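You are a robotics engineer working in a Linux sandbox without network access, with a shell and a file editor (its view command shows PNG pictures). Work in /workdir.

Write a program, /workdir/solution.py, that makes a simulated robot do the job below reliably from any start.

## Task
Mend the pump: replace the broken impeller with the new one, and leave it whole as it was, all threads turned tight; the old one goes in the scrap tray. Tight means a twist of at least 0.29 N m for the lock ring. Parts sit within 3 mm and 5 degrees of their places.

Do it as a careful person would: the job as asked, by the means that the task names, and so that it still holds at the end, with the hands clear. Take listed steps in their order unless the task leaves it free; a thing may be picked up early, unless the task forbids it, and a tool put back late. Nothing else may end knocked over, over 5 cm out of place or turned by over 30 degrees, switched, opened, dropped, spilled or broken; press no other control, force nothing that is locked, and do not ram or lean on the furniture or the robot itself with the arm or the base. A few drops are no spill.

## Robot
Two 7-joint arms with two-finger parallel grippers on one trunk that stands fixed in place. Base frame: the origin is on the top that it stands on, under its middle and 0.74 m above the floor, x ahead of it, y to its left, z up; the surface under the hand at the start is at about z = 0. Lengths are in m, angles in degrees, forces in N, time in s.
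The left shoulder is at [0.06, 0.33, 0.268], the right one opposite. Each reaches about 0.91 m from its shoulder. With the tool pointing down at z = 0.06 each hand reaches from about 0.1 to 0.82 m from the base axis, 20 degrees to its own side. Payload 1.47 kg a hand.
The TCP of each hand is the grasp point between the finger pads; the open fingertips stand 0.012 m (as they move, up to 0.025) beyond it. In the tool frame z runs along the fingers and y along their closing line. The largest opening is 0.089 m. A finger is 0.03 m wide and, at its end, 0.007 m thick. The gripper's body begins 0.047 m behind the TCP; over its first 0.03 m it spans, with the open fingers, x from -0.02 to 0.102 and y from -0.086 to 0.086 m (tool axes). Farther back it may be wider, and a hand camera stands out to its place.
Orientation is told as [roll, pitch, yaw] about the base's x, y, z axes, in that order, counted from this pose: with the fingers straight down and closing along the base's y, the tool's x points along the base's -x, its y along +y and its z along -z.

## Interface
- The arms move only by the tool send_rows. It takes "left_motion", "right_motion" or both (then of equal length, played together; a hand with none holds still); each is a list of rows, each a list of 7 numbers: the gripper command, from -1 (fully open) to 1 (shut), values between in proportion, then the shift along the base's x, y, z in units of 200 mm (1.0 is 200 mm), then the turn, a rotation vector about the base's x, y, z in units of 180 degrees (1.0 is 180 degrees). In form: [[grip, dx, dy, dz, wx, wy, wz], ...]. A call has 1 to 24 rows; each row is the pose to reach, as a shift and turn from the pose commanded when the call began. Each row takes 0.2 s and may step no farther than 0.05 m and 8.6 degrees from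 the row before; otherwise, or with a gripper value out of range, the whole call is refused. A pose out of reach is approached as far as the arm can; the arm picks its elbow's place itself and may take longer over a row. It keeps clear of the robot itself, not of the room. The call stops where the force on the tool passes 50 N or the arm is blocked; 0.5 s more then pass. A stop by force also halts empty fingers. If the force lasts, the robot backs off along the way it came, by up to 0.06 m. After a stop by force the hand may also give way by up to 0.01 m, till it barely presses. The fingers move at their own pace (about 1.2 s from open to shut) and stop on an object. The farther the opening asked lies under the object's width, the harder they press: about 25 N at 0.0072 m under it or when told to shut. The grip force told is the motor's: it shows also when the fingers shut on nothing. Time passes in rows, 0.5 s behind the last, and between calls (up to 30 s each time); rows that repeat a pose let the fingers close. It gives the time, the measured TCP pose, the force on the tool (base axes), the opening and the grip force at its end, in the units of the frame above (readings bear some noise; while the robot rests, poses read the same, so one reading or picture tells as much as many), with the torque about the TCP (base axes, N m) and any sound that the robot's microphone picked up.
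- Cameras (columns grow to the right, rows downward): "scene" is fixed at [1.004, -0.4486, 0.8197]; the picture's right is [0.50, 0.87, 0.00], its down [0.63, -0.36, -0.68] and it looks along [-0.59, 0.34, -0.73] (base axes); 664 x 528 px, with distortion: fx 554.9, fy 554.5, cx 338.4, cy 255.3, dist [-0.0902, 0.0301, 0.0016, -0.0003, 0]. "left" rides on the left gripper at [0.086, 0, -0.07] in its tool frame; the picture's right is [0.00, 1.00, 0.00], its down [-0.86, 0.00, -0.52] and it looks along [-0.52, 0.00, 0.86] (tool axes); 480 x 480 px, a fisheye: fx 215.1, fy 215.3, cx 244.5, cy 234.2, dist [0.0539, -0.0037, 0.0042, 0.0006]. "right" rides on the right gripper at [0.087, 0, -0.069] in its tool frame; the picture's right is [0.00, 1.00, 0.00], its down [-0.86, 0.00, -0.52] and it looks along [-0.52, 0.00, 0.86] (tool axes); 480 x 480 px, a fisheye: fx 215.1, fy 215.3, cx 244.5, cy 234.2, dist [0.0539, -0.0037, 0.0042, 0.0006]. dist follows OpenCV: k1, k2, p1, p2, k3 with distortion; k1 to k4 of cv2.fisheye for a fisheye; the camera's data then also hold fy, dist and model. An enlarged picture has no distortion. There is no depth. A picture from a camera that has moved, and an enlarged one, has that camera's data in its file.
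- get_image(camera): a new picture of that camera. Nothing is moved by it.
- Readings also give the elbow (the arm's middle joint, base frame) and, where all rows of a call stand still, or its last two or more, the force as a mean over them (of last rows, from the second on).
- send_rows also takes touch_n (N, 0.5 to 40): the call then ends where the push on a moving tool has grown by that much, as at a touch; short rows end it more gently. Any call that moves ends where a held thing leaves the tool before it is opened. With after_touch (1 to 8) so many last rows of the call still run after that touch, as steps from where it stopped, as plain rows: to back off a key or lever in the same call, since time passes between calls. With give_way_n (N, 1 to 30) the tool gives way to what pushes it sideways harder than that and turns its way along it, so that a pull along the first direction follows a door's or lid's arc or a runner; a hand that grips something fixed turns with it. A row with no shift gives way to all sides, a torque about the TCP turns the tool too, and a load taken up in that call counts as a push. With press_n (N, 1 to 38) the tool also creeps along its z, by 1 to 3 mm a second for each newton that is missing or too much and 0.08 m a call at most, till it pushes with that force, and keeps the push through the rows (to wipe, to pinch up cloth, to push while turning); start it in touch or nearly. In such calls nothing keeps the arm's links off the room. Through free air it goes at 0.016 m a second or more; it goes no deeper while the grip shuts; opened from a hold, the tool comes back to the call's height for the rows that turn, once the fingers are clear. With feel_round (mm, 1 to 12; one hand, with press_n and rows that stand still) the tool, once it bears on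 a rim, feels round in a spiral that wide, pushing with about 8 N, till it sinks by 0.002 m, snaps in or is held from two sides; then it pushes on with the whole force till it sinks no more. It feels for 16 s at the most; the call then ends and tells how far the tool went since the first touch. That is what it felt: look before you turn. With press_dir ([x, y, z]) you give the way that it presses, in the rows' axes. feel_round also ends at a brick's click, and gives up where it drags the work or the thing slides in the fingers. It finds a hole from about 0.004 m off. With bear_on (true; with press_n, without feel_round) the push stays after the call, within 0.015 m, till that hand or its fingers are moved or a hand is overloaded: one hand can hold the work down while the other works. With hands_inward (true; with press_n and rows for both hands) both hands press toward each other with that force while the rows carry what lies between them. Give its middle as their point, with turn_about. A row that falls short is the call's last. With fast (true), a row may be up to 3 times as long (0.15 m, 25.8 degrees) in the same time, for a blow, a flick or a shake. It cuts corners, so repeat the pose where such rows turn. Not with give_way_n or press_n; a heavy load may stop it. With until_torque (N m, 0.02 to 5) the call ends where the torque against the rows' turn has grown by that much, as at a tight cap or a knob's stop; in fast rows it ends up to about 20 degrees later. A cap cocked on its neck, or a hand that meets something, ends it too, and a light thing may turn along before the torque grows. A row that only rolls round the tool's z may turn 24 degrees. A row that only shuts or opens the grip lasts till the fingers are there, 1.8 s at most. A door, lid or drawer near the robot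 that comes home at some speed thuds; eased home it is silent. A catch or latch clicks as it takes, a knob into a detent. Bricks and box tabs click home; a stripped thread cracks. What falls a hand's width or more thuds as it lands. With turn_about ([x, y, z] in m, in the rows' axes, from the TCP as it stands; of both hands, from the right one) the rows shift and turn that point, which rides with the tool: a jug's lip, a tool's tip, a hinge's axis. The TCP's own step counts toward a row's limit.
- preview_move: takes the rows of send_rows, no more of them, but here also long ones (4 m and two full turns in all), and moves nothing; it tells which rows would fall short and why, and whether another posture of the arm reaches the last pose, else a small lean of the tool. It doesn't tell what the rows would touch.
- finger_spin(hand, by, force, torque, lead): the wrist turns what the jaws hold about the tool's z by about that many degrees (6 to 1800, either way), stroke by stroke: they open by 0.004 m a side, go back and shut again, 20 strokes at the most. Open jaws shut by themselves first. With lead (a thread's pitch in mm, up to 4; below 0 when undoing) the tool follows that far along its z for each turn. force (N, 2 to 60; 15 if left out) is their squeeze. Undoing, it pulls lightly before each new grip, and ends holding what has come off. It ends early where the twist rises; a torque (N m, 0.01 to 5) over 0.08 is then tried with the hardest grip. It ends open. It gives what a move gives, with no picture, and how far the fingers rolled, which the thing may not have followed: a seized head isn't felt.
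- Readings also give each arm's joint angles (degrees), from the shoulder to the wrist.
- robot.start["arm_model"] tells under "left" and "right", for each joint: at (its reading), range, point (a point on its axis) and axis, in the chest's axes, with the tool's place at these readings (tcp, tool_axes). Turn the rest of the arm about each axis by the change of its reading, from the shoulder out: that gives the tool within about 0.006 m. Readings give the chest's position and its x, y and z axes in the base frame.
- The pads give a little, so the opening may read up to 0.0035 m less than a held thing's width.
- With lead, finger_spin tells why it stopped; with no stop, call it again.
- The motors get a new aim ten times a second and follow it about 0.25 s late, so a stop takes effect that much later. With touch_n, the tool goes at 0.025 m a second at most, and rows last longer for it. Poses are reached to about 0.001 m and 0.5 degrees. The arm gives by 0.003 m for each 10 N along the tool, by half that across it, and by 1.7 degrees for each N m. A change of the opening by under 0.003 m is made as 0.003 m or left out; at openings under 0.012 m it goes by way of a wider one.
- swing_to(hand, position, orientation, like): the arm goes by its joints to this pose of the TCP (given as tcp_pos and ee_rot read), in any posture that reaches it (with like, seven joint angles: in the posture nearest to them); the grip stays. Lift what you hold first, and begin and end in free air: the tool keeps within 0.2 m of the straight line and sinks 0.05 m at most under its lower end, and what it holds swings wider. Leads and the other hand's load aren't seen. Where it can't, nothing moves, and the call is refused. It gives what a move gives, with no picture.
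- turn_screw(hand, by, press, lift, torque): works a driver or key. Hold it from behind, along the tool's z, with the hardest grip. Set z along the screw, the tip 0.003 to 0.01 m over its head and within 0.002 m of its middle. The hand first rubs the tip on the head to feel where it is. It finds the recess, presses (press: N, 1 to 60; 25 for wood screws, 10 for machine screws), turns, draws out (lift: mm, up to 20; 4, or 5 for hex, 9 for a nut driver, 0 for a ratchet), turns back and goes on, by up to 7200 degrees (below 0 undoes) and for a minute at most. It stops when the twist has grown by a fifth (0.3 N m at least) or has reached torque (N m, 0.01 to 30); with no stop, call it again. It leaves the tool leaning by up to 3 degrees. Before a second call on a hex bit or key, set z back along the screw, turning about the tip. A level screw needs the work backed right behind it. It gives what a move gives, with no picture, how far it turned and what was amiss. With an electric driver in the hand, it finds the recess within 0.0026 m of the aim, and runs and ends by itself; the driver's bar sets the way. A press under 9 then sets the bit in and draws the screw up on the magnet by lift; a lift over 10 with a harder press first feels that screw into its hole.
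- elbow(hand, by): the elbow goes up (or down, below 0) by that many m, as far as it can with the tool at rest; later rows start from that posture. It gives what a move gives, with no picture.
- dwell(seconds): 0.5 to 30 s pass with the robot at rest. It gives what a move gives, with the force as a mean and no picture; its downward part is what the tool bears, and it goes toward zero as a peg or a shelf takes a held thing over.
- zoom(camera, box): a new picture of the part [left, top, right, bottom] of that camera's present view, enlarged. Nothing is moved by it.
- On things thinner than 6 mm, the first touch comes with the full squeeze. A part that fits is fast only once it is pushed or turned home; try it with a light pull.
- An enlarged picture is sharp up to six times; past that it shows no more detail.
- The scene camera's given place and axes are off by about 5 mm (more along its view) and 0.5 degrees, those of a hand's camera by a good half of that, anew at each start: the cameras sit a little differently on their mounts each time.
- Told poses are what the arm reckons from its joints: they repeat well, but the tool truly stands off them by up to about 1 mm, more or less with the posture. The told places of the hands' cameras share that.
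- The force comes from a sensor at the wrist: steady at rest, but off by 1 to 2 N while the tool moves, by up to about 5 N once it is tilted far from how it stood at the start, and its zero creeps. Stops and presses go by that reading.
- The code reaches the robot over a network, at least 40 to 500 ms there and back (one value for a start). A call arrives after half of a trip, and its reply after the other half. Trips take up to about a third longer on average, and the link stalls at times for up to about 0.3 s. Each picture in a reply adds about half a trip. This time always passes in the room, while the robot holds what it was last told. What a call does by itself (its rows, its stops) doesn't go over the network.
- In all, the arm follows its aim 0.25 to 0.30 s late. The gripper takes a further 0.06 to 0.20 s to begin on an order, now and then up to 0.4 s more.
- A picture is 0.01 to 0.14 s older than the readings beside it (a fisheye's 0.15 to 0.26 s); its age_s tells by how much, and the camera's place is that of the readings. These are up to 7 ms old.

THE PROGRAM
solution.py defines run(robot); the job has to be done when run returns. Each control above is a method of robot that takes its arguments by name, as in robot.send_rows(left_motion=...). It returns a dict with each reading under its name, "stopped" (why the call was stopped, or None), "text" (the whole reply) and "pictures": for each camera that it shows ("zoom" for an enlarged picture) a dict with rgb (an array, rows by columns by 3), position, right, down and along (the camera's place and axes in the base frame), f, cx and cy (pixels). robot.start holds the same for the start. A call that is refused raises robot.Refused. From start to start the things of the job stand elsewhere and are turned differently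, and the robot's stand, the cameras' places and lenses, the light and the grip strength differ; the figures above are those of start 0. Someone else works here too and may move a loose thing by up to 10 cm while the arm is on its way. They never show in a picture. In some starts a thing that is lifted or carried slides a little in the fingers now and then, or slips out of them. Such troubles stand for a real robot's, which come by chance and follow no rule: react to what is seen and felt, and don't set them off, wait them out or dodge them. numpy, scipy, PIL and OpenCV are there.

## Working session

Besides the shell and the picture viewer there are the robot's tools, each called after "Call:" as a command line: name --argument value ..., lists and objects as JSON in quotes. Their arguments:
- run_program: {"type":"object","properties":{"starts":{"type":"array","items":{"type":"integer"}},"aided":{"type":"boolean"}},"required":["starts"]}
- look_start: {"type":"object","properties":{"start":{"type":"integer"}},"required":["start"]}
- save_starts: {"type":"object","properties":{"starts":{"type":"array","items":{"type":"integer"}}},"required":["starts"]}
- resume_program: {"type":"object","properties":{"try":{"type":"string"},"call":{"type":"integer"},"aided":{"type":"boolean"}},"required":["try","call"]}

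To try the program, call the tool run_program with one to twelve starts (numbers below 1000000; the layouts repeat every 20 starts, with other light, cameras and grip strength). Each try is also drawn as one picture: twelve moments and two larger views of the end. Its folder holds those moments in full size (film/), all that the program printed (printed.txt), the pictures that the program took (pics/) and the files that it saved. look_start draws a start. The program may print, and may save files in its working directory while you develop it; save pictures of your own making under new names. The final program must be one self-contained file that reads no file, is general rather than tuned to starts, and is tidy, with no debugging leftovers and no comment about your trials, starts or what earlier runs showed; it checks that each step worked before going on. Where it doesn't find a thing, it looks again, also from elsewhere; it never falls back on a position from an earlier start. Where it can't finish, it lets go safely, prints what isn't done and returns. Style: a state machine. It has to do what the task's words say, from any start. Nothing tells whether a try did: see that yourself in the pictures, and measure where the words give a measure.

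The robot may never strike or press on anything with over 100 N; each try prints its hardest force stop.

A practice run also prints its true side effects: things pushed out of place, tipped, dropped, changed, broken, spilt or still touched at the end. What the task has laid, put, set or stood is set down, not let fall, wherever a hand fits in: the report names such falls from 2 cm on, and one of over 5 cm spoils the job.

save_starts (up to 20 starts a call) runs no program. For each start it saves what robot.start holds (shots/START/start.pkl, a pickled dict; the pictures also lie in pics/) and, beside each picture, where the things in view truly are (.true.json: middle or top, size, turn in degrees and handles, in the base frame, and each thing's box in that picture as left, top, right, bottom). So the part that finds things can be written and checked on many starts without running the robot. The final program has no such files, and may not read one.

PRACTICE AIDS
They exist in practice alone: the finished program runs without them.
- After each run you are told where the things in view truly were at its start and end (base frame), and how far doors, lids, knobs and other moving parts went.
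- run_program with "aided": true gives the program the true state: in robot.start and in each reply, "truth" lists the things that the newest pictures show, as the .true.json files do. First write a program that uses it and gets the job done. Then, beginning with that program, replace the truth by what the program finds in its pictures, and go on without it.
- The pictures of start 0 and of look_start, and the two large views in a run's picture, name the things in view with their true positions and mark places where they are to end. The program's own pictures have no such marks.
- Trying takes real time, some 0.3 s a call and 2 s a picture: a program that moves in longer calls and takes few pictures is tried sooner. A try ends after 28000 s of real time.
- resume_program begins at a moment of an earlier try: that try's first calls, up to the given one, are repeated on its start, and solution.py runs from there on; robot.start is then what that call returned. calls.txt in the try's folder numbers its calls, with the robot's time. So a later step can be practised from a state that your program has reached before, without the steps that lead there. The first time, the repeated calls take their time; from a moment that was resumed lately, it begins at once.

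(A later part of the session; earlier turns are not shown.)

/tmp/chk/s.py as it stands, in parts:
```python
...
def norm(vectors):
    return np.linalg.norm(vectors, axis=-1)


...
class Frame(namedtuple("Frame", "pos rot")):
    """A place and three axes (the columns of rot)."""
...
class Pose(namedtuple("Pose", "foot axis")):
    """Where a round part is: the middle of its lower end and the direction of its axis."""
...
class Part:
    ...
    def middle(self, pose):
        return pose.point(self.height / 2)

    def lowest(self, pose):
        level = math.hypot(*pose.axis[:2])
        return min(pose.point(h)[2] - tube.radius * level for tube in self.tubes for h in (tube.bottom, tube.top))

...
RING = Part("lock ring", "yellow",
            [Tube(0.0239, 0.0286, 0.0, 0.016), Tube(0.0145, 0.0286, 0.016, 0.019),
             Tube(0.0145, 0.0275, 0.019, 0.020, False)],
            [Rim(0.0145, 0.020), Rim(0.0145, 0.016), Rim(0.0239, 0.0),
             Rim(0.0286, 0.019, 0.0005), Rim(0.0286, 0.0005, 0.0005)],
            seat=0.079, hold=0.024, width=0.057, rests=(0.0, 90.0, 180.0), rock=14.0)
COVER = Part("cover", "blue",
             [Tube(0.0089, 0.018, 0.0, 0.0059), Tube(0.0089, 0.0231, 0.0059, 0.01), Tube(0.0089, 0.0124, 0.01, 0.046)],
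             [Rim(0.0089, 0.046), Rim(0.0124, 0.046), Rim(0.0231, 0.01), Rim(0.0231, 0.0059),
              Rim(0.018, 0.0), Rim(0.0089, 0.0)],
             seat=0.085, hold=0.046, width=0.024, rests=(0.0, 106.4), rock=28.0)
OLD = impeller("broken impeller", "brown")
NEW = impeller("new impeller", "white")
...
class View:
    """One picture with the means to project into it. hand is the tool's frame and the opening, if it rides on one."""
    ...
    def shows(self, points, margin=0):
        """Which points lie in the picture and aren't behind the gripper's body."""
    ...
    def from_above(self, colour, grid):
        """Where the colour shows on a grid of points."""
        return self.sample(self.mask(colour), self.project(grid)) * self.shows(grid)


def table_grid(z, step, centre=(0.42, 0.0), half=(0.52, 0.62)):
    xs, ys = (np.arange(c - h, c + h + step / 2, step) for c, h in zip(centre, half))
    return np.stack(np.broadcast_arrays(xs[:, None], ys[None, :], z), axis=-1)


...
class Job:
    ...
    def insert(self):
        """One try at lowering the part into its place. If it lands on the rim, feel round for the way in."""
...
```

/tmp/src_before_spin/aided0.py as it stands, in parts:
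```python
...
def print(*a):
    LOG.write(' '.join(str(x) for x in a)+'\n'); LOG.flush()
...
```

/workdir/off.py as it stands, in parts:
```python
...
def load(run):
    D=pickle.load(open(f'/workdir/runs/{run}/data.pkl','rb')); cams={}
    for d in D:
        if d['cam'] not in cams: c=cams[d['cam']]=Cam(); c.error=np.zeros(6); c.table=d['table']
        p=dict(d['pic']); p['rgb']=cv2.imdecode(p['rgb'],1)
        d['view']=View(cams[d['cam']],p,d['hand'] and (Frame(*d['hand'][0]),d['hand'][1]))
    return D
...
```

View /workdir/runs/044_start45/film.png

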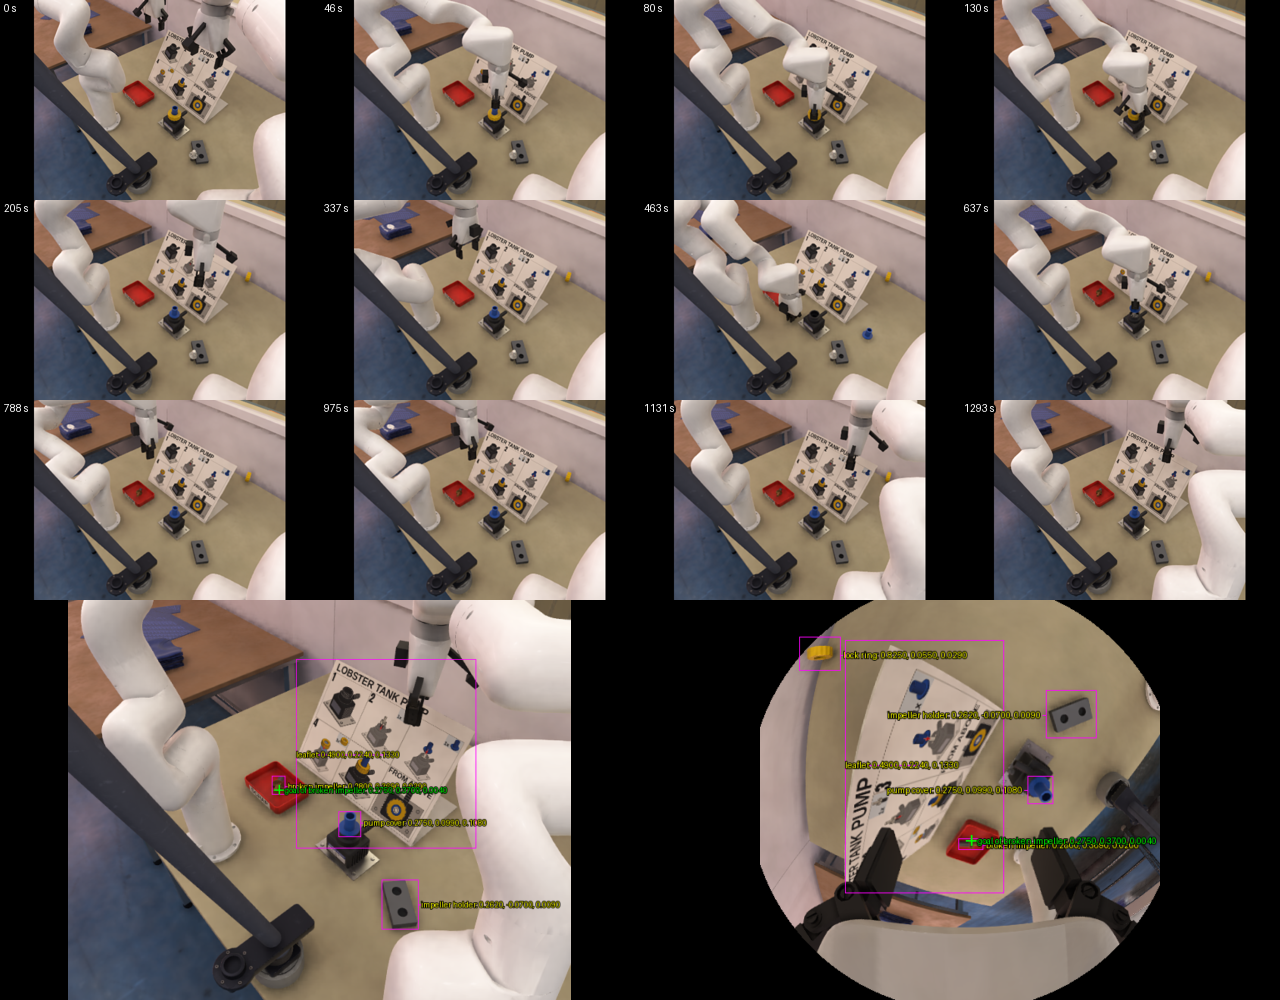

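```bash
cd /workdir && sed -n '/DROP lock/,/LOCATE \[5\]/p' runs/044_start45/log.txt | cut -c1-170 | head -60; echo ...; sed -n '/LOCATE \[1\]/,$p' runs/044_start45/log.txt | awk '/fit#/{ if (match($0,/sc ([0-9.]+)/,m) && m[1]+0>0.5) print; next} {print}' | cut -c1-170 | head -120
```

```text
   DROP lock ring [314.4  35.2 189.7]
   EXC Slipped  ['set_down:1037', 'travel:1693']
 179.8 RECOVER [6] left tcp [314.4  35.2 189.7] tw 84 gap 0.0 j [41, -13, 8, 137, 2, 56, 83] ey 0.33 held [-2.4 -1.2 23.1] ang -0.2
 182.4 BACK_OFF [6] left tcp [314.4  35.2 189.7] tw 84 gap 0.0 j [41, -13, 8, 137, 2, 56, 83] ey 0.33
 184.4 LOCATE [6] left tcp [314.4  35.3 189.7] tw 84 gap 0.0759 j [41, -13, 8, 137, 2, 56, 83] ey 0.33
    fit#14 lock ring left n1 sc 0.00 none truth [0.825, 0.055, 0.029] 90 (0.1s)
    fit#14 lock ring left n50 sc 0.00 none truth [0.825, 0.055, 0.029] 90 (0.6s)
    fit#14 lock ring left n266 sc 0.00 none truth [0.825, 0.055, 0.029] 90 (2.8s)
    fit#15 lock ring left n1 sc 0.00 none truth [0.825, 0.055, 0.029] 90 (0.1s)
    fit#15 lock ring left n50 sc 0.00 none truth [0.825, 0.055, 0.029] 90 (0.6s)
    fit#15 lock ring left n266 sc 0.00 none truth [0.825, 0.055, 0.029] 90 (3.0s)
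    fit#16 lock ring left n1 sc 0.42 mid [421.8 103.1   7.9] tilt 3.6 ERR [-403.2   48.1  -21.1] ttilt 90 (0.2s)
    fit#16 lock ring left n50 sc 0.54 mid [416.9  96.2  29.5] tilt 87.7 ERR [-408.1   41.2    0.5] ttilt 90 (0.8s)
    fit#16 lock ring left n266 sc 0.75 mid [430.3  92.6  30.9] tilt 61.3 ERR [-394.7   37.6    1.9] ttilt 90 (4.7s)
    fit#17 lock ring left n1 sc 0.00 none truth [0.825, 0.055, 0.029] 90 (0.1s)
    fit#17 lock ring left n53 sc 0.00 none truth [0.825, 0.055, 0.029] 90 (0.8s)
    fit#17 lock ring left n558 sc 0.00 none truth [0.825, 0.055, 0.029] 90 (5.5s)
    fit#18 lock ring left n1 sc 0.31 mid [447.8 249.5  11.1] tilt 3.2 ERR [-377.2  194.5  -17.9] ttilt 90 (0.2s)
    fit#18 lock ring left n50 sc 0.34 mid [433.  249.6  31.6] tilt 89.9 ERR [-392.   194.6    2.6] ttilt 90 (0.8s)
    fit#18 lock ring left n266 sc 0.43 mid [437.1 238.   47.9] tilt 58.6 ERR [-387.9  183.    18.9] ttilt 90 (3.8s)
    fit#19 lock ring left n1 sc 0.42 mid [429.8  83.9  10. ] tilt 0.9 ERR [-395.2   28.9  -19. ] ttilt 90 (0.1s)
    fit#19 lock ring left n50 sc 0.49 mid [426.   85.   29.3] tilt 91.3 ERR [-399.    30.     0.3] ttilt 90 (0.7s)
    fit#19 lock ring left n266 sc 0.67 mid [431.   85.7  28.6] tilt 59.7 ERR [-394.    30.7   -0.4] ttilt 90 (3.9s)
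    fit#20 lock ring left n1 sc 0.00 none truth [0.825, 0.055, 0.029] 90 (0.1s)
    fit#20 lock ring left n50 sc 0.00 none truth [0.825, 0.055, 0.029] 90 (0.7s)
    fit#20 lock ring left n266 sc 0.00 none truth [0.825, 0.055, 0.029] 90 (3.3s)
    fit#21 lock ring left n1 sc 0.55 mid [435.3  91.9   7.8] tilt 2.4 ERR [-389.7   36.9  -21.2] ttilt 90 (0.2s)
    fit#21 lock ring left n50 sc 0.55 mid [435.3  91.9   7.8] tilt 2.4 ERR [-389.7   36.9  -21.2] ttilt 90 (1.0s)
    fit#21 lock ring left n266 sc 0.66 mid [421.   91.6  23.9] tilt 31.6 ERR [-404.    36.6   -5.1] ttilt 90 (5.1s)
    fit#22 lock ring left n1 sc 0.00 none truth [0.825, 0.055, 0.029] 90 (0.1s)
    fit#22 lock ring left n53 sc 0.00 none truth [0.825, 0.055, 0.029] 90 (0.9s)
    fit#22 lock ring left n558 sc 0.00 none truth [0.825, 0.055, 0.029] 90 (6.4s)
    fit#23 lock ring left n1 sc 0.45 mid [424.7  74.9   9.2] tilt 1.4 ERR [-400.3   19.9  -19.8] ttilt 90 (0.2s)
    fit#23 lock ring left n50 sc 0.50 mid [428.7  80.4  24.5] tilt 90.1 ERR [-396.3   25.4   -4.5] ttilt 90 (0.8s)
    fit#23 lock ring left n266 sc 0.67 mid [431.3  81.8  29. ] tilt 58.8 ERR [-393.7   26.8   -0. ] ttilt 90 (4.9s)
    fit#24 lock ring left n1 sc 0.31 mid [464.  227.3   9.1] tilt 1.5 ERR [-361.   172.3  -19.9] ttilt 90 (0.2s)
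    fit#24 lock ring left n50 sc 0.47 mid [464.4 222.5  31. ] tilt 88.6 ERR [-360.6  167.5    2. ] ttilt 90 (0.7s)
    fit#24 lock ring left n266 sc 0.56 mid [447.2 217.9  49.1] tilt 58.1 ERR [-377.8  162.9   20.1] ttilt 90 (4.9s)
      preview: left hand would fall short: row 3, 4 (row 3: the arm would meet the robot's body; short by 0.0 m and 17.0 degrees; another posture of the ar
    fit#25 lock ring left n1 sc 0.00 none truth [0.825, 0.055, 0.029] 90 (0.1s)
    fit#25 lock ring left n50 sc 0.00 none truth [0.825, 0.055, 0.029] 90 (0.6s)
    fit#25 lock ring left n266 sc 0.00 none truth [0.825, 0.055, 0.029] 90 (4.2s)
    fit#26 lock ring left n1 sc 0.38 mid [439.2 112.6  10.7] tilt 1.2 ERR [-385.8   57.6  -18.3] ttilt 90 (0.2s)
    fit#26 lock ring left n50 sc 0.53 mid [421.8 104.7  28.7] tilt 90.1 ERR [-403.2   49.7   -0.3] ttilt 90 (0.9s)
    fit#26 lock ring left n266 sc 0.71 mid [435.5 100.4  26.8] tilt 61.6 ERR [-389.5   45.4   -2.2] ttilt 90 (4.7s)
    fit#27 lock ring left n1 sc 0.00 none truth [0.825, 0.055, 0.029] 90 (0.1s)
    fit#27 lock ring left n50 sc 0.00 none truth [0.825, 0.055, 0.029] 90 (0.7s)
    fit#27 lock ring left n266 sc 0.00 none truth [0.825, 0.055, 0.029] 90 (2.6s)
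    fit#28 lock ring left n1 sc 0.41 mid [423.8  98.   12.6] tilt 0.8 ERR [-401.2   43.   -16.4] ttilt 90 (0.2s)
    fit#28 lock ring left n50 sc 0.44 mid [419.1  96.1  27.2] tilt 90.3 ERR [-405.9   41.1   -1.8] ttilt 90 (1.2s)
    fit#28 lock ring left n266 sc 0.61 mid [422.4  95.9  22.5] tilt 43.3 ERR [-402.6   40.9   -6.5] ttilt 90 (4.7s)
    fit#29 lock ring left n1 sc 0.00 none truth [0.825, 0.055, 0.029] 90 (0.1s)
    fit#29 lock ring left n53 sc 0.00 none truth [0.825, 0.055, 0.029] 90 (0.7s)
    fit#29 lock ring left n558 sc 0.00 none truth [0.825, 0.055, 0.029] 90 (6.4s)
    fit#30 lock ring left n1 sc 0.32 mid [425.3  73.   12.2] tilt 0.6 ERR [-399.7   18.   -16.8] ttilt 90 (0.2s)
    fit#30 lock ring left n50 sc 0.45 mid [414.1  73.9  28.2] tilt 90.7 ERR [-410.9   18.9   -0.8] ttilt 90 (0.8s)
    fit#30 lock ring left n266 sc 0.69 mid [427.   78.5  29.6] tilt 61.1 ERR [-398.    23.5    0.6] ttilt 90 (4.8s)
    fit#31 lock ring left n1 sc 0.30 mid [461.3 213.1  12.5] tilt 3.6 ERR [-363.7  158.1  -16.5] ttilt 90 (0.2s)
    fit#31 lock ring left n50 sc 0.45 mid [454.8 210.2  28.7] tilt 89.4 ERR [-370.2  155.2   -0.3] ttilt 90 (0.9s)
    fit#31 lock ring left n266 sc 0.59 mid [435.8 211.9  45.5] tilt 59.8 ERR [-389.2  156.9   16.5] ttilt 90 (4.5s)
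...
 654.8 LOCATE [1] left tcp [275.   99.6 189.8] tw -0 gap 0.0432 j [59, -29, -12, 150, -7, 58, 5] ey 0.42
    fit#62 lock ring left n50 sc 0.55 mid [412.7  84.9  28.6] tilt 89.8 ERR [-412.3   29.9   -0.4] ttilt 90 (1.3s)
    fit#62 lock ring left n266 sc 0.65 mid [422.2  83.4  47.3] tilt 91.8 ERR [-402.8   28.4   18.3] ttilt 90 (6.5s)
    fit#63 lock ring left n266 sc 0.62 mid [425.7  85.2  27.8] tilt 60.4 ERR [-399.3   30.2   -1.2] ttilt 90 (5.7s)
    fit#64 lock ring left n50 sc 0.81 mid [826.2  48.   27.3] tilt 92.1 ERR [ 1.2 -7.  -1.7] ttilt 90 (0.9s)
    fit#64 lock ring left n266 sc 0.70 mid [802.4  53.3  48.1] tilt 90.4 ERR [-22.6  -1.7  19.1] ttilt 90 (5.1s)
    fit#65 lock ring left n50 sc 0.53 mid [417.7  93.7  29.5] tilt 92.6 ERR [-407.3   38.7    0.5] ttilt 90 (0.7s)
    fit#65 lock ring left n266 sc 0.57 mid [425.5  85.7  28.7] tilt 59.7 ERR [-399.5   30.7   -0.3] ttilt 90 (5.0s)
    fit#66 lock ring left n50 sc 0.67 mid [426.1 240.7  26.3] tilt 89.8 ERR [-398.9  185.7   -2.7] ttilt 90 (0.6s)
    fit#66 lock ring left n266 sc 0.54 mid [427.3 237.2  45.2] tilt 90.3 ERR [-397.7  182.2   16.2] ttilt 90 (3.6s)
    fit#67 lock ring left n50 sc 0.53 mid [435.9  91.7   7.7] tilt 2.7 ERR [-389.1   36.7  -21.3] ttilt 90 (0.8s)
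    fit#67 lock ring left n266 sc 0.61 mid [430.9  90.5  26.2] tilt 60.6 ERR [-394.1   35.5   -2.8] ttilt 90 (4.1s)
    fit#68 lock ring left n1 sc 0.55 mid [435.1  91.9  10.1] tilt 3.1 ERR [-389.9   36.9  -18.9] ttilt 90 (0.1s)
    fit#68 lock ring left n50 sc 0.55 mid [435.1  91.9  10.1] tilt 3.1 ERR [-389.9   36.9  -18.9] ttilt 90 (0.8s)
    fit#68 lock ring left n266 sc 0.67 mid [431.1  90.   27.6] tilt 59.1 ERR [-393.9   35.    -1.4] ttilt 90 (5.0s)
    fit#69 lock ring left n266 sc 0.67 mid [431.5  81.6  28.9] tilt 58.6 ERR [-393.5   26.6   -0.1] ttilt 90 (7.3s)
    fit#70 lock ring left n266 sc 0.67 mid [431.3  81.3  29.6] tilt 58.8 ERR [-393.7   26.3    0.6] ttilt 90 (5.9s)
    fit#71 lock ring left n266 sc 0.51 mid [445.1 214.6  50. ] tilt 61.0 ERR [-379.9  159.6   21. ] ttilt 90 (4.7s)
      preview: left hand would fall short: row 3, 4 (row 3: the arm would meet the robot's body; short by 0.0 m and 17.0 degrees; another posture of the ar
    fit#72 lock ring left n50 sc 0.52 mid [434.6  97.8  28.2] tilt 88.8 ERR [-390.4   42.8   -0.8] ttilt 90 (0.7s)
    fit#72 lock ring left n266 sc 0.70 mid [434.8  99.2  28.4] tilt 61.2 ERR [-390.2   44.2   -0.6] ttilt 90 (4.2s)
    fit#73 lock ring left n50 sc 0.56 mid [423.4 104.9  28.2] tilt 92.1 ERR [-401.6   49.9   -0.8] ttilt 90 (0.8s)
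    fit#73 lock ring left n266 sc 0.71 mid [435.   99.7  27.4] tilt 61.1 ERR [-390.    44.7   -1.6] ttilt 90 (3.8s)
    fit#75 lock ring left n266 sc 0.62 mid [432.7  91.1  29.2] tilt 59.0 ERR [-392.3   36.1    0.2] ttilt 90 (4.8s)
    fit#76 lock ring left n266 sc 0.75 mid [426.5  79.2  30.1] tilt 60.9 ERR [-398.5   24.2    1.1] ttilt 90 (4.6s)
    fit#77 lock ring left n266 sc 0.74 mid [426.7  78.8  29.5] tilt 61.1 ERR [-398.3   23.8    0.5] ttilt 90 (4.4s)
    fit#78 lock ring left n266 sc 0.55 mid [435.6 211.7  46.2] tilt 59.8 ERR [-389.4  156.7   17.2] ttilt 90 (4.0s)
    fit#79 lock ring left n50 sc 0.66 mid [427.6  47.6   9.8] tilt 3.3 ERR [-397.4   -7.4  -19.2] ttilt 90 (0.7s)
    fit#79 lock ring left n266 sc 0.81 mid [419.1  61.9  28.7] tilt 45.0 ERR [-405.9    6.9   -0.3] ttilt 90 (3.5s)
 797.3 GRASP [1] left tcp [274.  269.4 329.8] tw 110 gap 0.0432 j [27, -51, -6, 140, -5, 92, 117] ey 0.42
    easiest 15 (5.0, np.float64(44.97)) first 55.04 max 209.1
    choose_grip left (1, 0, 0, -25, 0)
 817.0 BACK_OFF [1] left tcp [398.7  54.1  96.7] tw -38 gap 0.0675 j [62, 3, -18, 140, -29, 33, -9] ey 0.28
 820.1 LOCATE [1] left tcp [398.4  55.  190.8] tw -38 gap 0.0765 j [67, -9, -21, 135, -26, 50, -14] ey 0.33
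    fit#81 lock ring left n50 sc 0.62 mid [417.5  86.9  30.3] tilt 88.3 ERR [-407.5   31.9    1.3] ttilt 90 (0.8s)
    fit#81 lock ring left n266 sc 0.69 mid [432.6 103.3  26.8] tilt 60.1 ERR [-392.4   48.3   -2.2] ttilt 90 (4.8s)
    fit#82 lock ring left n50 sc 0.56 mid [414.5  94.9  25.9] tilt 90.9 ERR [-410.5   39.9   -3.1] ttilt 90 (0.8s)
    fit#82 lock ring left n266 sc 0.58 mid [421.5  82.5  47.6] tilt 89.8 ERR [-403.5   27.5   18.6] ttilt 90 (4.9s)
    fit#83 lock ring left n50 sc 0.57 mid [417.   83.7  28.6] tilt 91.2 ERR [-408.    28.7   -0.4] ttilt 90 (0.9s)
    fit#83 lock ring left n266 sc 0.59 mid [426.8  93.3  27.4] tilt 60.2 ERR [-398.2   38.3   -1.6] ttilt 90 (5.6s)
    fit#84 lock ring left n266 sc 0.59 mid [428.9  85.2  28.4] tilt 59.0 ERR [-396.1   30.2   -0.6] ttilt 90 (4.9s)
    fit#85 lock ring left n50 sc 0.81 mid [826.4  47.9  26.9] tilt 91.1 ERR [ 1.4 -7.1 -2.1] ttilt 90 (0.8s)
    fit#85 lock ring left n266 sc 0.70 mid [801.6  53.3  48.2] tilt 90.3 ERR [-23.4  -1.7  19.2] ttilt 90 (4.3s)
    fit#86 lock ring left n50 sc 0.56 mid [422.4  83.4  27.7] tilt 90.2 ERR [-402.6   28.4   -1.3] ttilt 90 (0.9s)
    fit#86 lock ring left n266 sc 0.65 mid [429.1  85.   27.9] tilt 60.5 ERR [-395.9   30.    -1.1] ttilt 90 (4.8s)
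    fit#87 lock ring left n50 sc 0.60 mid [429.1 231.6  29.7] tilt 92.1 ERR [-395.9  176.6    0.7] ttilt 90 (0.9s)
    fit#87 lock ring left n266 sc 0.52 mid [427.  231.7  44.5] tilt 89.5 ERR [-398.   176.7   15.5] ttilt 90 (4.9s)
    fit#88 lock ring left n50 sc 0.56 mid [438.4  91.    9. ] tilt 3.2 ERR [-386.6   36.   -20. ] ttilt 90 (0.8s)
    fit#88 lock ring left n266 sc 0.66 mid [433.8  89.2  28.7] tilt 59.5 ERR [-391.2   34.2   -0.3] ttilt 90 (4.7s)
    fit#89 lock ring left n1 sc 0.54 mid [437.8  91.4  11.7] tilt 3.5 ERR [-387.2   36.4  -17.3] ttilt 90 (0.2s)
    fit#89 lock ring left n50 sc 0.54 mid [437.8  91.4  11.7] tilt 3.5 ERR [-387.2   36.4  -17.3] ttilt 90 (0.8s)
    fit#89 lock ring left n266 sc 0.67 mid [424.   90.6  24.9] tilt 31.0 ERR [-401.    35.6   -4.1] ttilt 90 (4.5s)
    fit#90 lock ring left n266 sc 0.68 mid [434.5  81.4  29.8] tilt 59.0 ERR [-390.5   26.4    0.8] ttilt 90 (5.0s)
    fit#91 lock ring left n266 sc 0.68 mid [434.5  81.4  29.4] tilt 59.1 ERR [-390.5   26.4    0.4] ttilt 90 (4.7s)
    fit#92 lock ring left n266 sc 0.57 mid [454.6 221.1  30.2] tilt 60.6 ERR [-370.4  166.1    1.2] ttilt 90 (4.3s)
      preview: left hand would fall short: row 3, 4 (row 3: the arm would meet the robot's body; short by 0.0 m and 17.0 degrees; another posture of the ar
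    fit#93 lock ring left n50 sc 0.58 mid [437.2  96.4  31.1] tilt 89.0 ERR [-387.8   41.4    2.1] ttilt 90 (0.8s)
    fit#93 lock ring left n266 sc 0.68 mid [438.7  99.6  27.2] tilt 61.5 ERR [-386.3   44.6   -1.8] ttilt 90 (4.1s)
    fit#94 lock ring left n50 sc 0.59 mid [425.6 103.3  29.7] tilt 91.9 ERR [-399.4   48.3    0.7] ttilt 90 (0.9s)
    fit#94 lock ring left n266 sc 0.70 mid [439.  100.7  26.6] tilt 61.5 ERR [-386.    45.7   -2.4] ttilt 90 (4.5s)
    fit#96 lock ring left n266 sc 0.62 mid [436.4  90.9  27.9] tilt 59.0 ERR [-388.6   35.9   -1.1] ttilt 90 (4.6s)
    fit#97 lock ring left n266 sc 0.70 mid [430.3  78.   29.3] tilt 61.1 ERR [-394.7   23.     0.3] ttilt 90 (4.7s)
    fit#98 lock ring left n50 sc 0.57 mid [418.8  72.9  26.8] tilt 87.7 ERR [-406.2   17.9   -2.2] ttilt 90 (0.8s)
    fit#98 lock ring left n266 sc 0.76 mid [430.   78.7  29.9] tilt 60.8 ERR [-395.    23.7    0.9] ttilt 90 (4.5s)
    fit#99 lock ring left n266 sc 0.58 mid [438.  211.7  45.4] tilt 59.6 ERR [-387.   156.7   16.4] ttilt 90 (4.6s)
    fit#100 lock ring left n266 sc 0.56 mid [451.8 213.2  26.5] tilt 59.2 ERR [-373.2  158.2   -2.5] ttilt 90 (4.7s)
    fit#101 lock ring left n50 sc 0.55 mid [432.4  57.8  27.8] tilt 87.0 ERR [-392.6    2.8   -1.2] ttilt 90 (0.9s)
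    fit#101 lock ring left n266 sc 0.66 mid [437.   66.8  27.4] tilt 58.2 ERR [-388.    11.8   -1.6] ttilt 90 (4.6s)
    fit#102 lock ring left n50 sc 0.58 mid [430.2  61.   28.8] tilt 88.1 ERR [-394.8    6.    -0.2] ttilt 90 (0.8s)
    fit#102 lock ring left n266 sc 0.69 mid [434.6  72.   30.6] tilt 59.7 ERR [-390.4   17.     1.6] ttilt 90 (4.4s)
    fit#103 lock ring left n266 sc 0.75 mid [453.9  90.3  14.7] tilt 37.3 ERR [-371.1   35.3  -14.3] ttilt 90 (4.4s)
    fit#104 lock ring left n266 sc 0.83 mid [451.5  90.2  18.2] tilt 45.3 ERR [-373.5   35.2  -10.8] ttilt 90 (4.1s)
    fit#105 lock ring left n266 sc 0.58 mid [400.5  80.4  50.4] tilt 58.8 ERR [-424.5   25.4   21.4] ttilt 90 (3.8s)
    fit#106 lock ring left n266 sc 0.67 mid [440.9  80.6  29.4] tilt 59.1 ERR [-384.1   25.6    0.4] ttilt 90 (3.9s)
    fit#107 lock ring left n266 sc 0.68 mid [441.   80.5  29.3] tilt 59.1 ERR [-384.    25.5    0.3] ttilt 90 (4.6s)
    fit#108 lock ring left n266 sc 0.68 mid [430.1  90.8  47.3] tilt 60.6 ERR [-394.9   35.8   18.3] ttilt 90 (4.6s)
    fit#109 lock ring left n50 sc 0.58 mid [419.   82.7  30.9] tilt 91.0 ERR [-406.    27.7    1.9] ttilt 90 (0.9s)
    fit#109 lock ring left n266 sc 0.57 mid [422.9  81.   45.4] tilt 88.4 ERR [-402.1   26.    16.4] ttilt 90 (4.9s)
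    fit#110 lock ring left n50 sc 0.75 mid [825.1  48.5  28.6] tilt 90.8 ERR [ 0.1 -6.5 -0.4] ttilt 90 (0.9s)
    fit#110 lock ring left n266 sc 0.62 mid [808.   54.1  44. ] tilt 90.5 ERR [-17.   -0.9  15. ] ttilt 90 (4.8s)
    fit#111 lock ring left n50 sc 0.59 mid [417.5  80.8  30.2] tilt 90.1 ERR [-407.5   25.8    1.2] ttilt 90 (0.9s)
    fit#111 lock ring left n266 sc 0.61 mid [427.9  83.6  28.9] tilt 60.0 ERR [-397.1   28.6   -0.1] ttilt 90 (4.8s)
    fit#112 lock ring scene n50 sc 0.51 mid [430.6 103.2  30.2] tilt 88.3 ERR [-394.4   48.2    1.2] ttilt 90 (0.9s)
    fit#112 lock ring scene n266 sc 0.78 mid [444.8 100.2  23.7] tilt 60.0 ERR [-380.2   45.2   -5.3] ttilt 90 (4.8s)
    fit#113 lock ring scene n50 sc 0.55 mid [430.6 103.4  30.1] tilt 88.3 ERR [-394.4   48.4    1.1] ttilt 90 (0.9s)
    fit#113 lock ring scene n266 sc 0.76 mid [445.  100.4  23.4] tilt 59.9 ERR [-380.    45.4   -5.6] ttilt 90 (4.6s)
    fit#114 lock ring right n50 sc 0.56 mid [420.4  77.1  30.3] tilt 90.7 ERR [-404.6   22.1    1.3] ttilt 90 (0.9s)
    fit#114 lock ring right n266 sc 0.54 mid [423.8  82.5  52.6] tilt 92.7 ERR [-401.2   27.5   23.6] ttilt 90 (4.7s)
    fit#118 lock ring right n50 sc 0.53 mid [417.3  93.3  27.3] tilt 90.3 ERR [-407.7   38.3   -1.7] ttilt 90 (0.8s)
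    fit#118 lock ring right n266 sc 0.69 mid [427.7  89.   38. ] tilt 61.4 ERR [-397.3   34.     9. ] ttilt 90 (4.1s)
    fit#119 lock ring right n50 sc 0.73 mid [825.7  51.9  30.2] tilt 89.3 ERR [ 0.7 -3.1  1.2] ttilt 90 (0.7s)
    fit#120 lock ring right n50 sc 0.53 mid [421.6  85.9  27.3] tilt 91.0 ERR [-403.4   30.9   -1.7] ttilt 90 (0.8s)
    fit#120 lock ring right n266 sc 0.70 mid [426.9  91.5  29.3] tilt 60.3 ERR [-398.1   36.5    0.3] ttilt 90 (4.6s)
    fit#121 lock ring right n266 sc 0.65 mid [436.3  84.4  36.9] tilt 59.3 ERR [-388.7   29.4    7.9] ttilt 90 (5.0s)
    fit#122 lock ring right n1 sc 0.55 mid [431.8  76.1  10.4] tilt 2.9 ERR [-393.2   21.1  -18.6] ttilt 90 (0.2s)
    fit#122 lock ring right n50 sc 0.55 mid [431.8  76.1  10.4] tilt 2.9 ERR [-393.2   21.1  -18.6] ttilt 90 (0.9s)
    fit#122 lock ring right n266 sc 0.72 mid [438.5  83.3  30.8] tilt 59.6 ERR [-386.5   28.3    1.8] ttilt 90 (4.9s)
    fit#123 lock ring right n266 sc 0.56 mid [456.4 223.5  32.2] tilt 59.9 ERR [-368.6  168.5    3.2] ttilt 90 (4.7s)
    fit#124 lock ring right n266 sc 0.65 mid [424.9  89.4  25.2] tilt 30.8 ERR [-400.1   34.4   -3.8] ttilt 90 (4.7s)
    fit#125 lock ring right n1 sc 0.53 mid [438.9  89.8  11.3] tilt 2.9 ERR [-386.1   34.8  -17.7] ttilt 90 (0.2s)
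    fit#125 lock ring right n50 sc 0.53 mid [438.9  89.8  11.3] tilt 2.9 ERR [-386.1   34.8  -17.7] ttilt 90 (0.8s)
    fit#125 lock ring right n266 sc 0.67 mid [434.6  88.4  29.9] tilt 59.1 ERR [-390.4   33.4    0.9] ttilt 90 (4.9s)
      preview: right hand would fall short: row 3, 4 (row 3: the arm would meet the robot's body; short by 0.0 m and 33.0 degrees; another posture of the a
    fit#126 lock ring right n50 sc 0.58 mid [439.   72.6  29.1] tilt 90.5 ERR [-386.    17.6    0.1] ttilt 90 (0.9s)
    fit#126 lock ring right n266 sc 0.67 mid [435.8  81.4  40.8] tilt 60.8 ERR [-389.2   26.4   11.8] ttilt 90 (4.6s)
    fit#127 lock ring right n50 sc 0.56 mid [438.6  73.4  29.8] tilt 89.0 ERR [-386.4   18.4    0.8] ttilt 90 (0.8s)
    fit#127 lock ring right n266 sc 0.68 mid [435.9  81.2  40.6] tilt 60.8 ERR [-389.1   26.2   11.6] ttilt 90 (4.6s)
    fit#128 lock ring right n266 sc 0.55 mid [424.2  72.7  26.3] tilt 46.9 ERR [-400.8   17.7   -2.7] ttilt 90 (4.6s)
    fit#129 lock ring right n266 sc 0.60 mid [424.8  73.   23.3] tilt 47.2 ERR [-400.2   18.    -5.7] ttilt 90 (4.5s)
    fit#130 lock ring right n50 sc 0.57 mid [431.1 205.9  28.1] tilt 86.6 ERR [-393.9  150.9   -0.9] ttilt 90 (0.8s)
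    fit#130 lock ring right n266 sc 0.52 mid [447.6 216.1  44.7] tilt 61.5 ERR [-377.4  161.1   15.7] ttilt 90 (4.3s)
    fit#131 lock ring right n266 sc 0.56 mid [433.2  82.4  41.8] tilt 59.5 ERR [-391.8   27.4   12.8] ttilt 90 (3.6s)
    fit#132 lock ring right n50 sc 0.73 mid [827.5  53.6  30.8] tilt 90.6 ERR [ 2.5 -1.4  1.8] ttilt 90 (0.7s)
    fit#132 lock ring right n266 sc 0.62 mid [811.7  58.2  46.3] tilt 90.2 ERR [-13.3   3.2  17.3] ttilt 90 (3.8s)
    fit#133 lock ring right n50 sc 0.77 mid [827.7  53.5  30.6] tilt 90.8 ERR [ 2.7 -1.5  1.6] ttilt 90 (0.6s)
    fit#133 lock ring right n266 sc 0.57 mid [812.4  57.6  45.1] tilt 89.6 ERR [-12.6   2.6  16.1] ttilt 90 (3.3s)
    fit#134 lock ring right n50 sc 0.71 mid [827.5  53.5  30.7] tilt 90.7 ERR [ 2.5 -1.5  1.7] ttilt 90 (0.6s)
    fit#134 lock ring right n266 sc 0.60 mid [812.6  57.9  45.2] tilt 89.9 ERR [-12.4   2.9  16.2] ttilt 90 (3.3s)
    fit#135 lock ring right n50 sc 0.75 mid [828.   53.4  30.2] tilt 90.2 ERR [ 3.  -1.6  1.2] ttilt 90 (0.6s)
    fit#135 lock ring right n266 sc 0.61 mid [814.4  57.4  43.4] tilt 89.8 ERR [-10.6   2.4  14.4] ttilt 90 (3.3s)
```

```bash
cd /workdir && cat dv.py | head -40; cat > /tmp/pr.py <<'E'
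import sys,pickle,glob; sys.path.insert(0,'/tmp/chk')
from s import *
P={'lock ring':RING,'pump cover':COVER,'broken impeller':OLD,'new impeller':NEW}
class Cam: pass
def mk(d):
    c=Cam(); c.table=d['table']; c.error=d['error']; c.name=d['cam']
    p=dict(d['pic']); p['rgb']=cv2.imdecode(p['rgb'],1)[...,::-1].copy()
    return View(c,p,d['hand'] and (Frame(*d['hand'][0]),d['hand'][1]))
real=[];false=[]
for r in sorted(glob.glob('runs/0[234][0-9]_*')):
    try: D=pickle.load(open(r+'/data.pkl','rb'))
    except Exception: continue
    for i,d in enumerate(D):
        if d.get('closed') or not d.get('truth') or not d.get('jpg') or 'fits' not in d: continue
        part=P[d['name']]
        f=max(d['fits'],key=lambda f:f[1])
        if f[0] is None or f[1]<0.6: continue
        pose=Pose(*f[0])
        if part.lowest(pose)>0.03: continue
        v=mk(d); m=part.middle(pose)
        g=table_grid(m[2],0.004,m[:2],(0.06,0.06)); ok=v.shows(g)
        t=v.from_above('table',g)[ok].mean(); w=v.from_above('white',g)[ok].mean()
        err=norm(m-d['truth']['centre'])
        (real if err<0.03 else false).append((round(float(t),2),round(float(w),2),r[5:],i,d['name'][:5],d['cam'],round(f[1],2)))
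print(len(real),len(false))
print('real lowest', sorted(real)[:25]); print('real whitest', sorted(real,key=lambda x:-x[1])[:12])
print('false highest', sorted(false)[::-1][:40])
print([x for x in real if x[2]=='044_start45' and x[4]=='lock '])
E
python3 /tmp/pr.py
```

```text
"""python3 dv.py run i j k : draw the logged fits"""
import sys; sys.path.insert(0,'/workdir')
from off import *
def loadj(run):
    D=pickle.load(open(f'/workdir/runs/{run}/data.pkl','rb'))
    for d in D:
        c=Cam(); c.error=d['error']; c.table=d['table']
        p=dict(d['pic']); p['rgb']=cv2.imdecode(p['rgb'],1)[...,::-1]
        d['view']=View(c,p,d['hand'] and (Frame(*d['hand'][0]),d['hand'][1]))
        d['part']=CLOSED if d['closed'] else PARTS[d['name']]
        d['solids']=[({p.name:p for p in (RING,COVER,OLD,NEW,HOUSING,CLOSED)}[n],Pose(*q)) for n,q in d['others']]
    return D
if __name__=='__main__':
    ims=[]; run=None
    for a in sys.argv[1:]:
        if 'start' in a: D=loadj(a); continue
        d=D[int(a)]; pose,sc=max(d['fits'],key=lambda f:f[1])
        im=draw(d['view'],[(d['part'],pose and Pose(*pose))],d['solids']); im=cv2.resize(im,(400,400),interpolation=cv2.INTER_AREA)
        cv2.putText(im,f"{a} {d['name']} {sc:.2f}",(5,18),0,.55,(0,0,255),2); ims.append(im)
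    n=min(4,len(ims))
    while len(ims)%n: ims.append(ims[0]*0)
    cv2.imwrite('/workdir/view/a.png',np.vstack([np.hstack(ims[k:k+n]) for k in range(0,len(ims),n)]))
1344 230
real lowest [(0.0, 0.01, '026_start5', 63, 'broke', 'left', 0.8), (0.0, 0.01, '029_start0', 28, 'broke', 'right', 0.92), (0.0, 0.01, '044_start42', 26, 'broke', 'left', 0.86), (0.0, 0.01, '044_start51', 28, 'broke', 'left', 0.85), (0.0, 0.02, '044_start3', 27, 'broke', 'left', 0.8), (0.01, 0.01, '027_start0', 34, 'broke', 'right', 0.94), (0.01, 0.02, '044_start45', 46, 'broke', 'left', 0.95), (0.02, 0.0, '021_start7', 20, 'broke', 'left', 0.86), (0.03, 0.0, '029_start15', 21, 'broke', 'left', 0.89), (0.03, 0.01, '035_start22', 29, 'broke', 'left', 0.87), (0.04, 0.0, '027_start1', 21, 'broke', 'left', 0.91), (0.04, 0.0, '027_start12', 22, 'broke', 'right', 0.88), (0.04, 0.0, '027_start16', 25, 'broke', 'left', 0.93), (0.04, 0.0, '029_start7', 22, 'broke', 'left', 0.97), (0.04, 0.0, '043_start41', 21, 'broke', 'left', 0.91), (0.05, 0.0, '022_start9', 20, 'broke', 'right', 0.72), (0.05, 0.0, '035_start21', 21, 'broke', 'left', 0.94), (0.05, 0.0, '035_start23', 22, 'broke', 'left', 0.89), (0.05, 0.0, '035_start24', 21, 'broke', 'left', 0.91), (0.05, 0.0, '036_start31', 21, 'broke', 'left', 0.87), (0.05, 0.0, '043_start47', 21, 'broke', 'left', 0.96), (0.06, 0.0, '021_start0', 20, 'broke', 'right', 0.72), (0.06, 0.0, '021_start15', 20, 'broke', 'left', 0.7), (0.06, 0.0, '022_start4', 20, 'broke', 'left', 0.69), (0.06, 0.0, '022_start6', 25, 'broke', 'right', 0.7)]
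real whitest [(0.31, 0.48, '044_start45', 119, 'lock ', 'right', 0.73), (0.31, 0.45, '044_start45', 64, 'lock ', 'left', 0.81), (0.3, 0.44, '044_start45', 85, 'lock ', 'left', 0.81), (0.31, 0.44, '044_start45', 137, 'lock ', 'right', 0.8), (0.32, 0.43, '044_start45', 132, 'lock ', 'right', 0.73), (0.31, 0.43, '044_start45', 133, 'lock ', 'right', 0.77), (0.31, 0.43, '044_start45', 134, 'lock ', 'right', 0.71), (0.31, 0.43, '044_start45', 135, 'lock ', 'right', 0.75), (0.32, 0.42, '044_start45', 110, 'lock ', 'left', 0.75), (0.42, 0.31, '044_start3', 41, 'new i', 'left', 0.86), (0.3, 0.24, '044_start3', 42, 'new i', 'left', 0.88), (0.65, 0.23, '044_start3', 36, 'new i', 'left', 0.84)]
false highest [(0.91, 0.06, '026_start0', 39, 'new i', 'right', 0.84), (0.89, 0.01, '026_start0', 50, 'pump ', 'right', 0.89), (0.88, 0.02, '027_start2', 124, 'pump ', 'left', 0.89), (0.88, 0.02, '026_start3', 66, 'pump ', 'left', 0.9), (0.88, 0.01, '029_start3', 36, 'pump ', 'left', 0.85), (0.88, 0.0, '026_start0', 80, 'pump ', 'right', 0.94), (0.88, 0.0, '026_start0', 16, 'pump ', 'right', 0.85), (0.87, 0.02, '027_start6', 28, 'pump ', 'right', 0.9), (0.87, 0.02, '026_start3', 60, 'pump ', 'left', 0.88), (0.87, 0.01, '029_start3', 40, 'pump ', 'left', 0.88), (0.87, 0.01, '029_start3', 18, 'pump ', 'left', 0.85), (0.87, 0.01, '026_start0', 70, 'pump ', 'right', 0.92), (0.87, 0.0, '026_start0', 65, 'pump ', 'right', 0.95), (0.86, 0.05, '026_start0', 19, 'broke', 'right', 0.77), (0.86, 0.02, '027_start2', 156, 'pump ', 'left', 0.91), (0.86, 0.02, '027_start2', 18, 'pump ', 'left', 0.86), (0.86, 0.01, '026_start3', 19, 'pump ', 'left', 0.89), (0.86, 0.01, '026_start0', 85, 'pump ', 'right', 0.94), (0.85, 0.08, '026_start0', 44, 'new i', 'right', 0.77), (0.85, 0.02, '026_start0', 75, 'pump ', 'right',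 0.95), (0.85, 0.01, '027_start2', 161, 'pump ', 'left', 0.95), (0.85, 0.01, '026_start0', 54, 'pump ', 'right', 0.98), (0.85, 0.0, '027_start6', 17, 'pump ', 'right', 0.86), (0.82, 0.0, '027_start6', 34, 'lock ', 'right', 0.93), (0.81, 0.01, '026_start0', 20, 'broke', 'right', 0.76), (0.81, 0.0, '027_start6', 14, 'lock ', 'right', 0.91), (0.8, 0.05, '027_start2', 165, 'pump ', 'left', 0.89), (0.78, 0.05, '026_start0', 91, 'lock ', 'right', 0.92), (0.77, 0.02, '026_start0', 60, 'pump ', 'right', 0.94), (0.75, 0.1, '026_start0', 45, 'new i', 'right', 0.69), (0.75, 0.02, '027_start2', 112, 'broke', 'left', 0.86), (0.75, 0.01, '026_start0', 76, 'pump ', 'right', 0.93), (0.74, 0.09, '026_start0', 41, 'new i', 'right', 0.81), (0.73, 0.09, '026_start3', 41, 'broke', 'left', 0.63), (0.73, 0.01, '026_start0', 12, 'lock ', 'right', 0.72), (0.72, 0.17, '027_start2', 151, 'pump ', 'left', 0.95), (0.72, 0.02, '029_start3', 41, 'pump ', 'left', 0.88), (0.72, 0.02, '029_start3', 37, 'pump ', 'left', 0.91), (0.72, 0.02, '026_start3', 67, 'pump ', 'left', 0.89), (0.71, 0.01, '026_start0', 66, 'pump ', 'right', 0.95)]
[(0.31, 0.45, '044_start45', 64, 'lock ', 'left', 0.81), (0.3, 0.44, '044_start45', 85, 'lock ', 'left', 0.81), (0.32, 0.42, '044_start45', 110, 'lock ', 'left', 0.75), (0.31, 0.48, '044_start45', 119, 'lock ', 'right', 0.73), (0.32, 0.43, '044_start45', 132, 'lock ', 'right', 0.73), (0.31, 0.43, '044_start45', 133, 'lock ', 'right', 0.77), (0.31, 0.43, '044_start45', 134, 'lock ', 'right', 0.71), (0.31, 0.43, '044_start45', 135, 'lock ', 'right', 0.75), (0.31, 0.44, '044_start45', 137, 'lock ', 'right', 0.8)]
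```

```bash
cd /workdir && cat >> /tmp/pr.py <<'E'
print('--- false with white>0.12')
F=[x for x in false if x[1]>0.12]
print(len(F), sorted(F)[::-1][:30])
print('--- 45', sorted([x for x in false if x[2] in('044_start45','044_start42')])[::-1][:20])
E
python3 /tmp/pr.py | sed -n '/^---/,$p'; python3 dv.py 044_start45 64 79 104 76 66 119 112 98
```

```text
--- false with white>0.12
132 [(0.72, 0.17, '027_start2', 151, 'pump ', 'left', 0.95), (0.67, 0.19, '026_start0', 35, 'new i', 'right', 0.69), (0.65, 0.13, '027_start2', 23, 'broke', 'left', 0.94), (0.58, 0.17, '026_start0', 36, 'new i', 'right', 0.71), (0.55, 0.22, '027_start2', 152, 'pump ', 'left', 0.87), (0.38, 0.34, '027_start9', 48, 'new i', 'right', 0.63), (0.36, 0.5, '044_start45', 108, 'lock ', 'left', 0.68), (0.32, 0.44, '027_start9', 66, 'new i', 'right', 0.6), (0.31, 0.47, '027_start9', 60, 'new i', 'right', 0.62), (0.3, 0.51, '044_start45', 86, 'lock ', 'left', 0.65), (0.3, 0.5, '044_start45', 111, 'lock ', 'left', 0.61), (0.3, 0.48, '044_start45', 120, 'lock ', 'right', 0.7), (0.29, 0.56, '044_start45', 62, 'lock ', 'left', 0.65), (0.29, 0.46, '027_start9', 53, 'new i', 'right', 0.61), (0.27, 0.5, '044_start45', 63, 'lock ', 'left', 0.62), (0.27, 0.46, '027_start1', 36, 'lock ', 'left', 0.6), (0.27, 0.43, '044_start45', 28, 'lock ', 'left', 0.61), (0.25, 0.56, '044_start45', 66, 'lock ', 'left', 0.67), (0.24, 0.58, '044_start45', 87, 'lock ', 'left', 0.6), (0.24, 0.55, '044_start45', 118, 'lock ', 'right', 0.69), (0.24, 0.47, '044_start42', 78, 'lock ', 'left', 0.61), (0.22, 0.51, '044_start45', 21, 'lock ', 'left', 0.66), (0.22, 0.51, '027_start1', 35, 'lock ', 'left', 0.61), (0.22, 0.46, '044_start45', 89, 'lock ', 'left', 0.67), (0.21, 0.5, '044_start42', 91, 'lock ', 'right', 0.67), (0.21, 0.42, '027_start1',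 75, 'lock ', 'left', 0.63), (0.2, 0.51, '044_start42', 94, 'lock ', 'right', 0.7), (0.18, 0.52, '044_start45', 124, 'lock ', 'right', 0.65), (0.18, 0.52, '044_start45', 96, 'lock ', 'left', 0.62), (0.17, 0.58, '044_start45', 98, 'lock ', 'left', 0.76)]
--- 45 [(0.36, 0.5, '044_start45', 108, 'lock ', 'left', 0.68), (0.3, 0.51, '044_start45', 86, 'lock ', 'left', 0.65), (0.3, 0.5, '044_start45', 111, 'lock ', 'left', 0.61), (0.3, 0.48, '044_start45', 120, 'lock ', 'right', 0.7), (0.29, 0.56, '044_start45', 62, 'lock ', 'left', 0.65), (0.27, 0.5, '044_start45', 63, 'lock ', 'left', 0.62), (0.27, 0.43, '044_start45', 28, 'lock ', 'left', 0.61), (0.25, 0.56, '044_start45', 66, 'lock ', 'left', 0.67), (0.24, 0.58, '044_start45', 87, 'lock ', 'left', 0.6), (0.24, 0.55, '044_start45', 118, 'lock ', 'right', 0.69), (0.24, 0.47, '044_start42', 78, 'lock ', 'left', 0.61), (0.22, 0.51, '044_start45', 21, 'lock ', 'left', 0.66), (0.22, 0.46, '044_start45', 89, 'lock ', 'left', 0.67), (0.21, 0.5, '044_start42', 91, 'lock ', 'right', 0.67), (0.2, 0.51, '044_start42', 94, 'lock ', 'right', 0.7), (0.18, 0.52, '044_start45', 124, 'lock ', 'right', 0.65), (0.18, 0.52, '044_start45', 96, 'lock ', 'left', 0.62), (0.17, 0.58, '044_start45', 98, 'lock ', 'left', 0.76), (0.17, 0.58, '044_start45', 77, 'lock ', 'left', 0.74), (0.17, 0.57, '044_start45', 97, 'lock ', 'left', 0.7)]
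```

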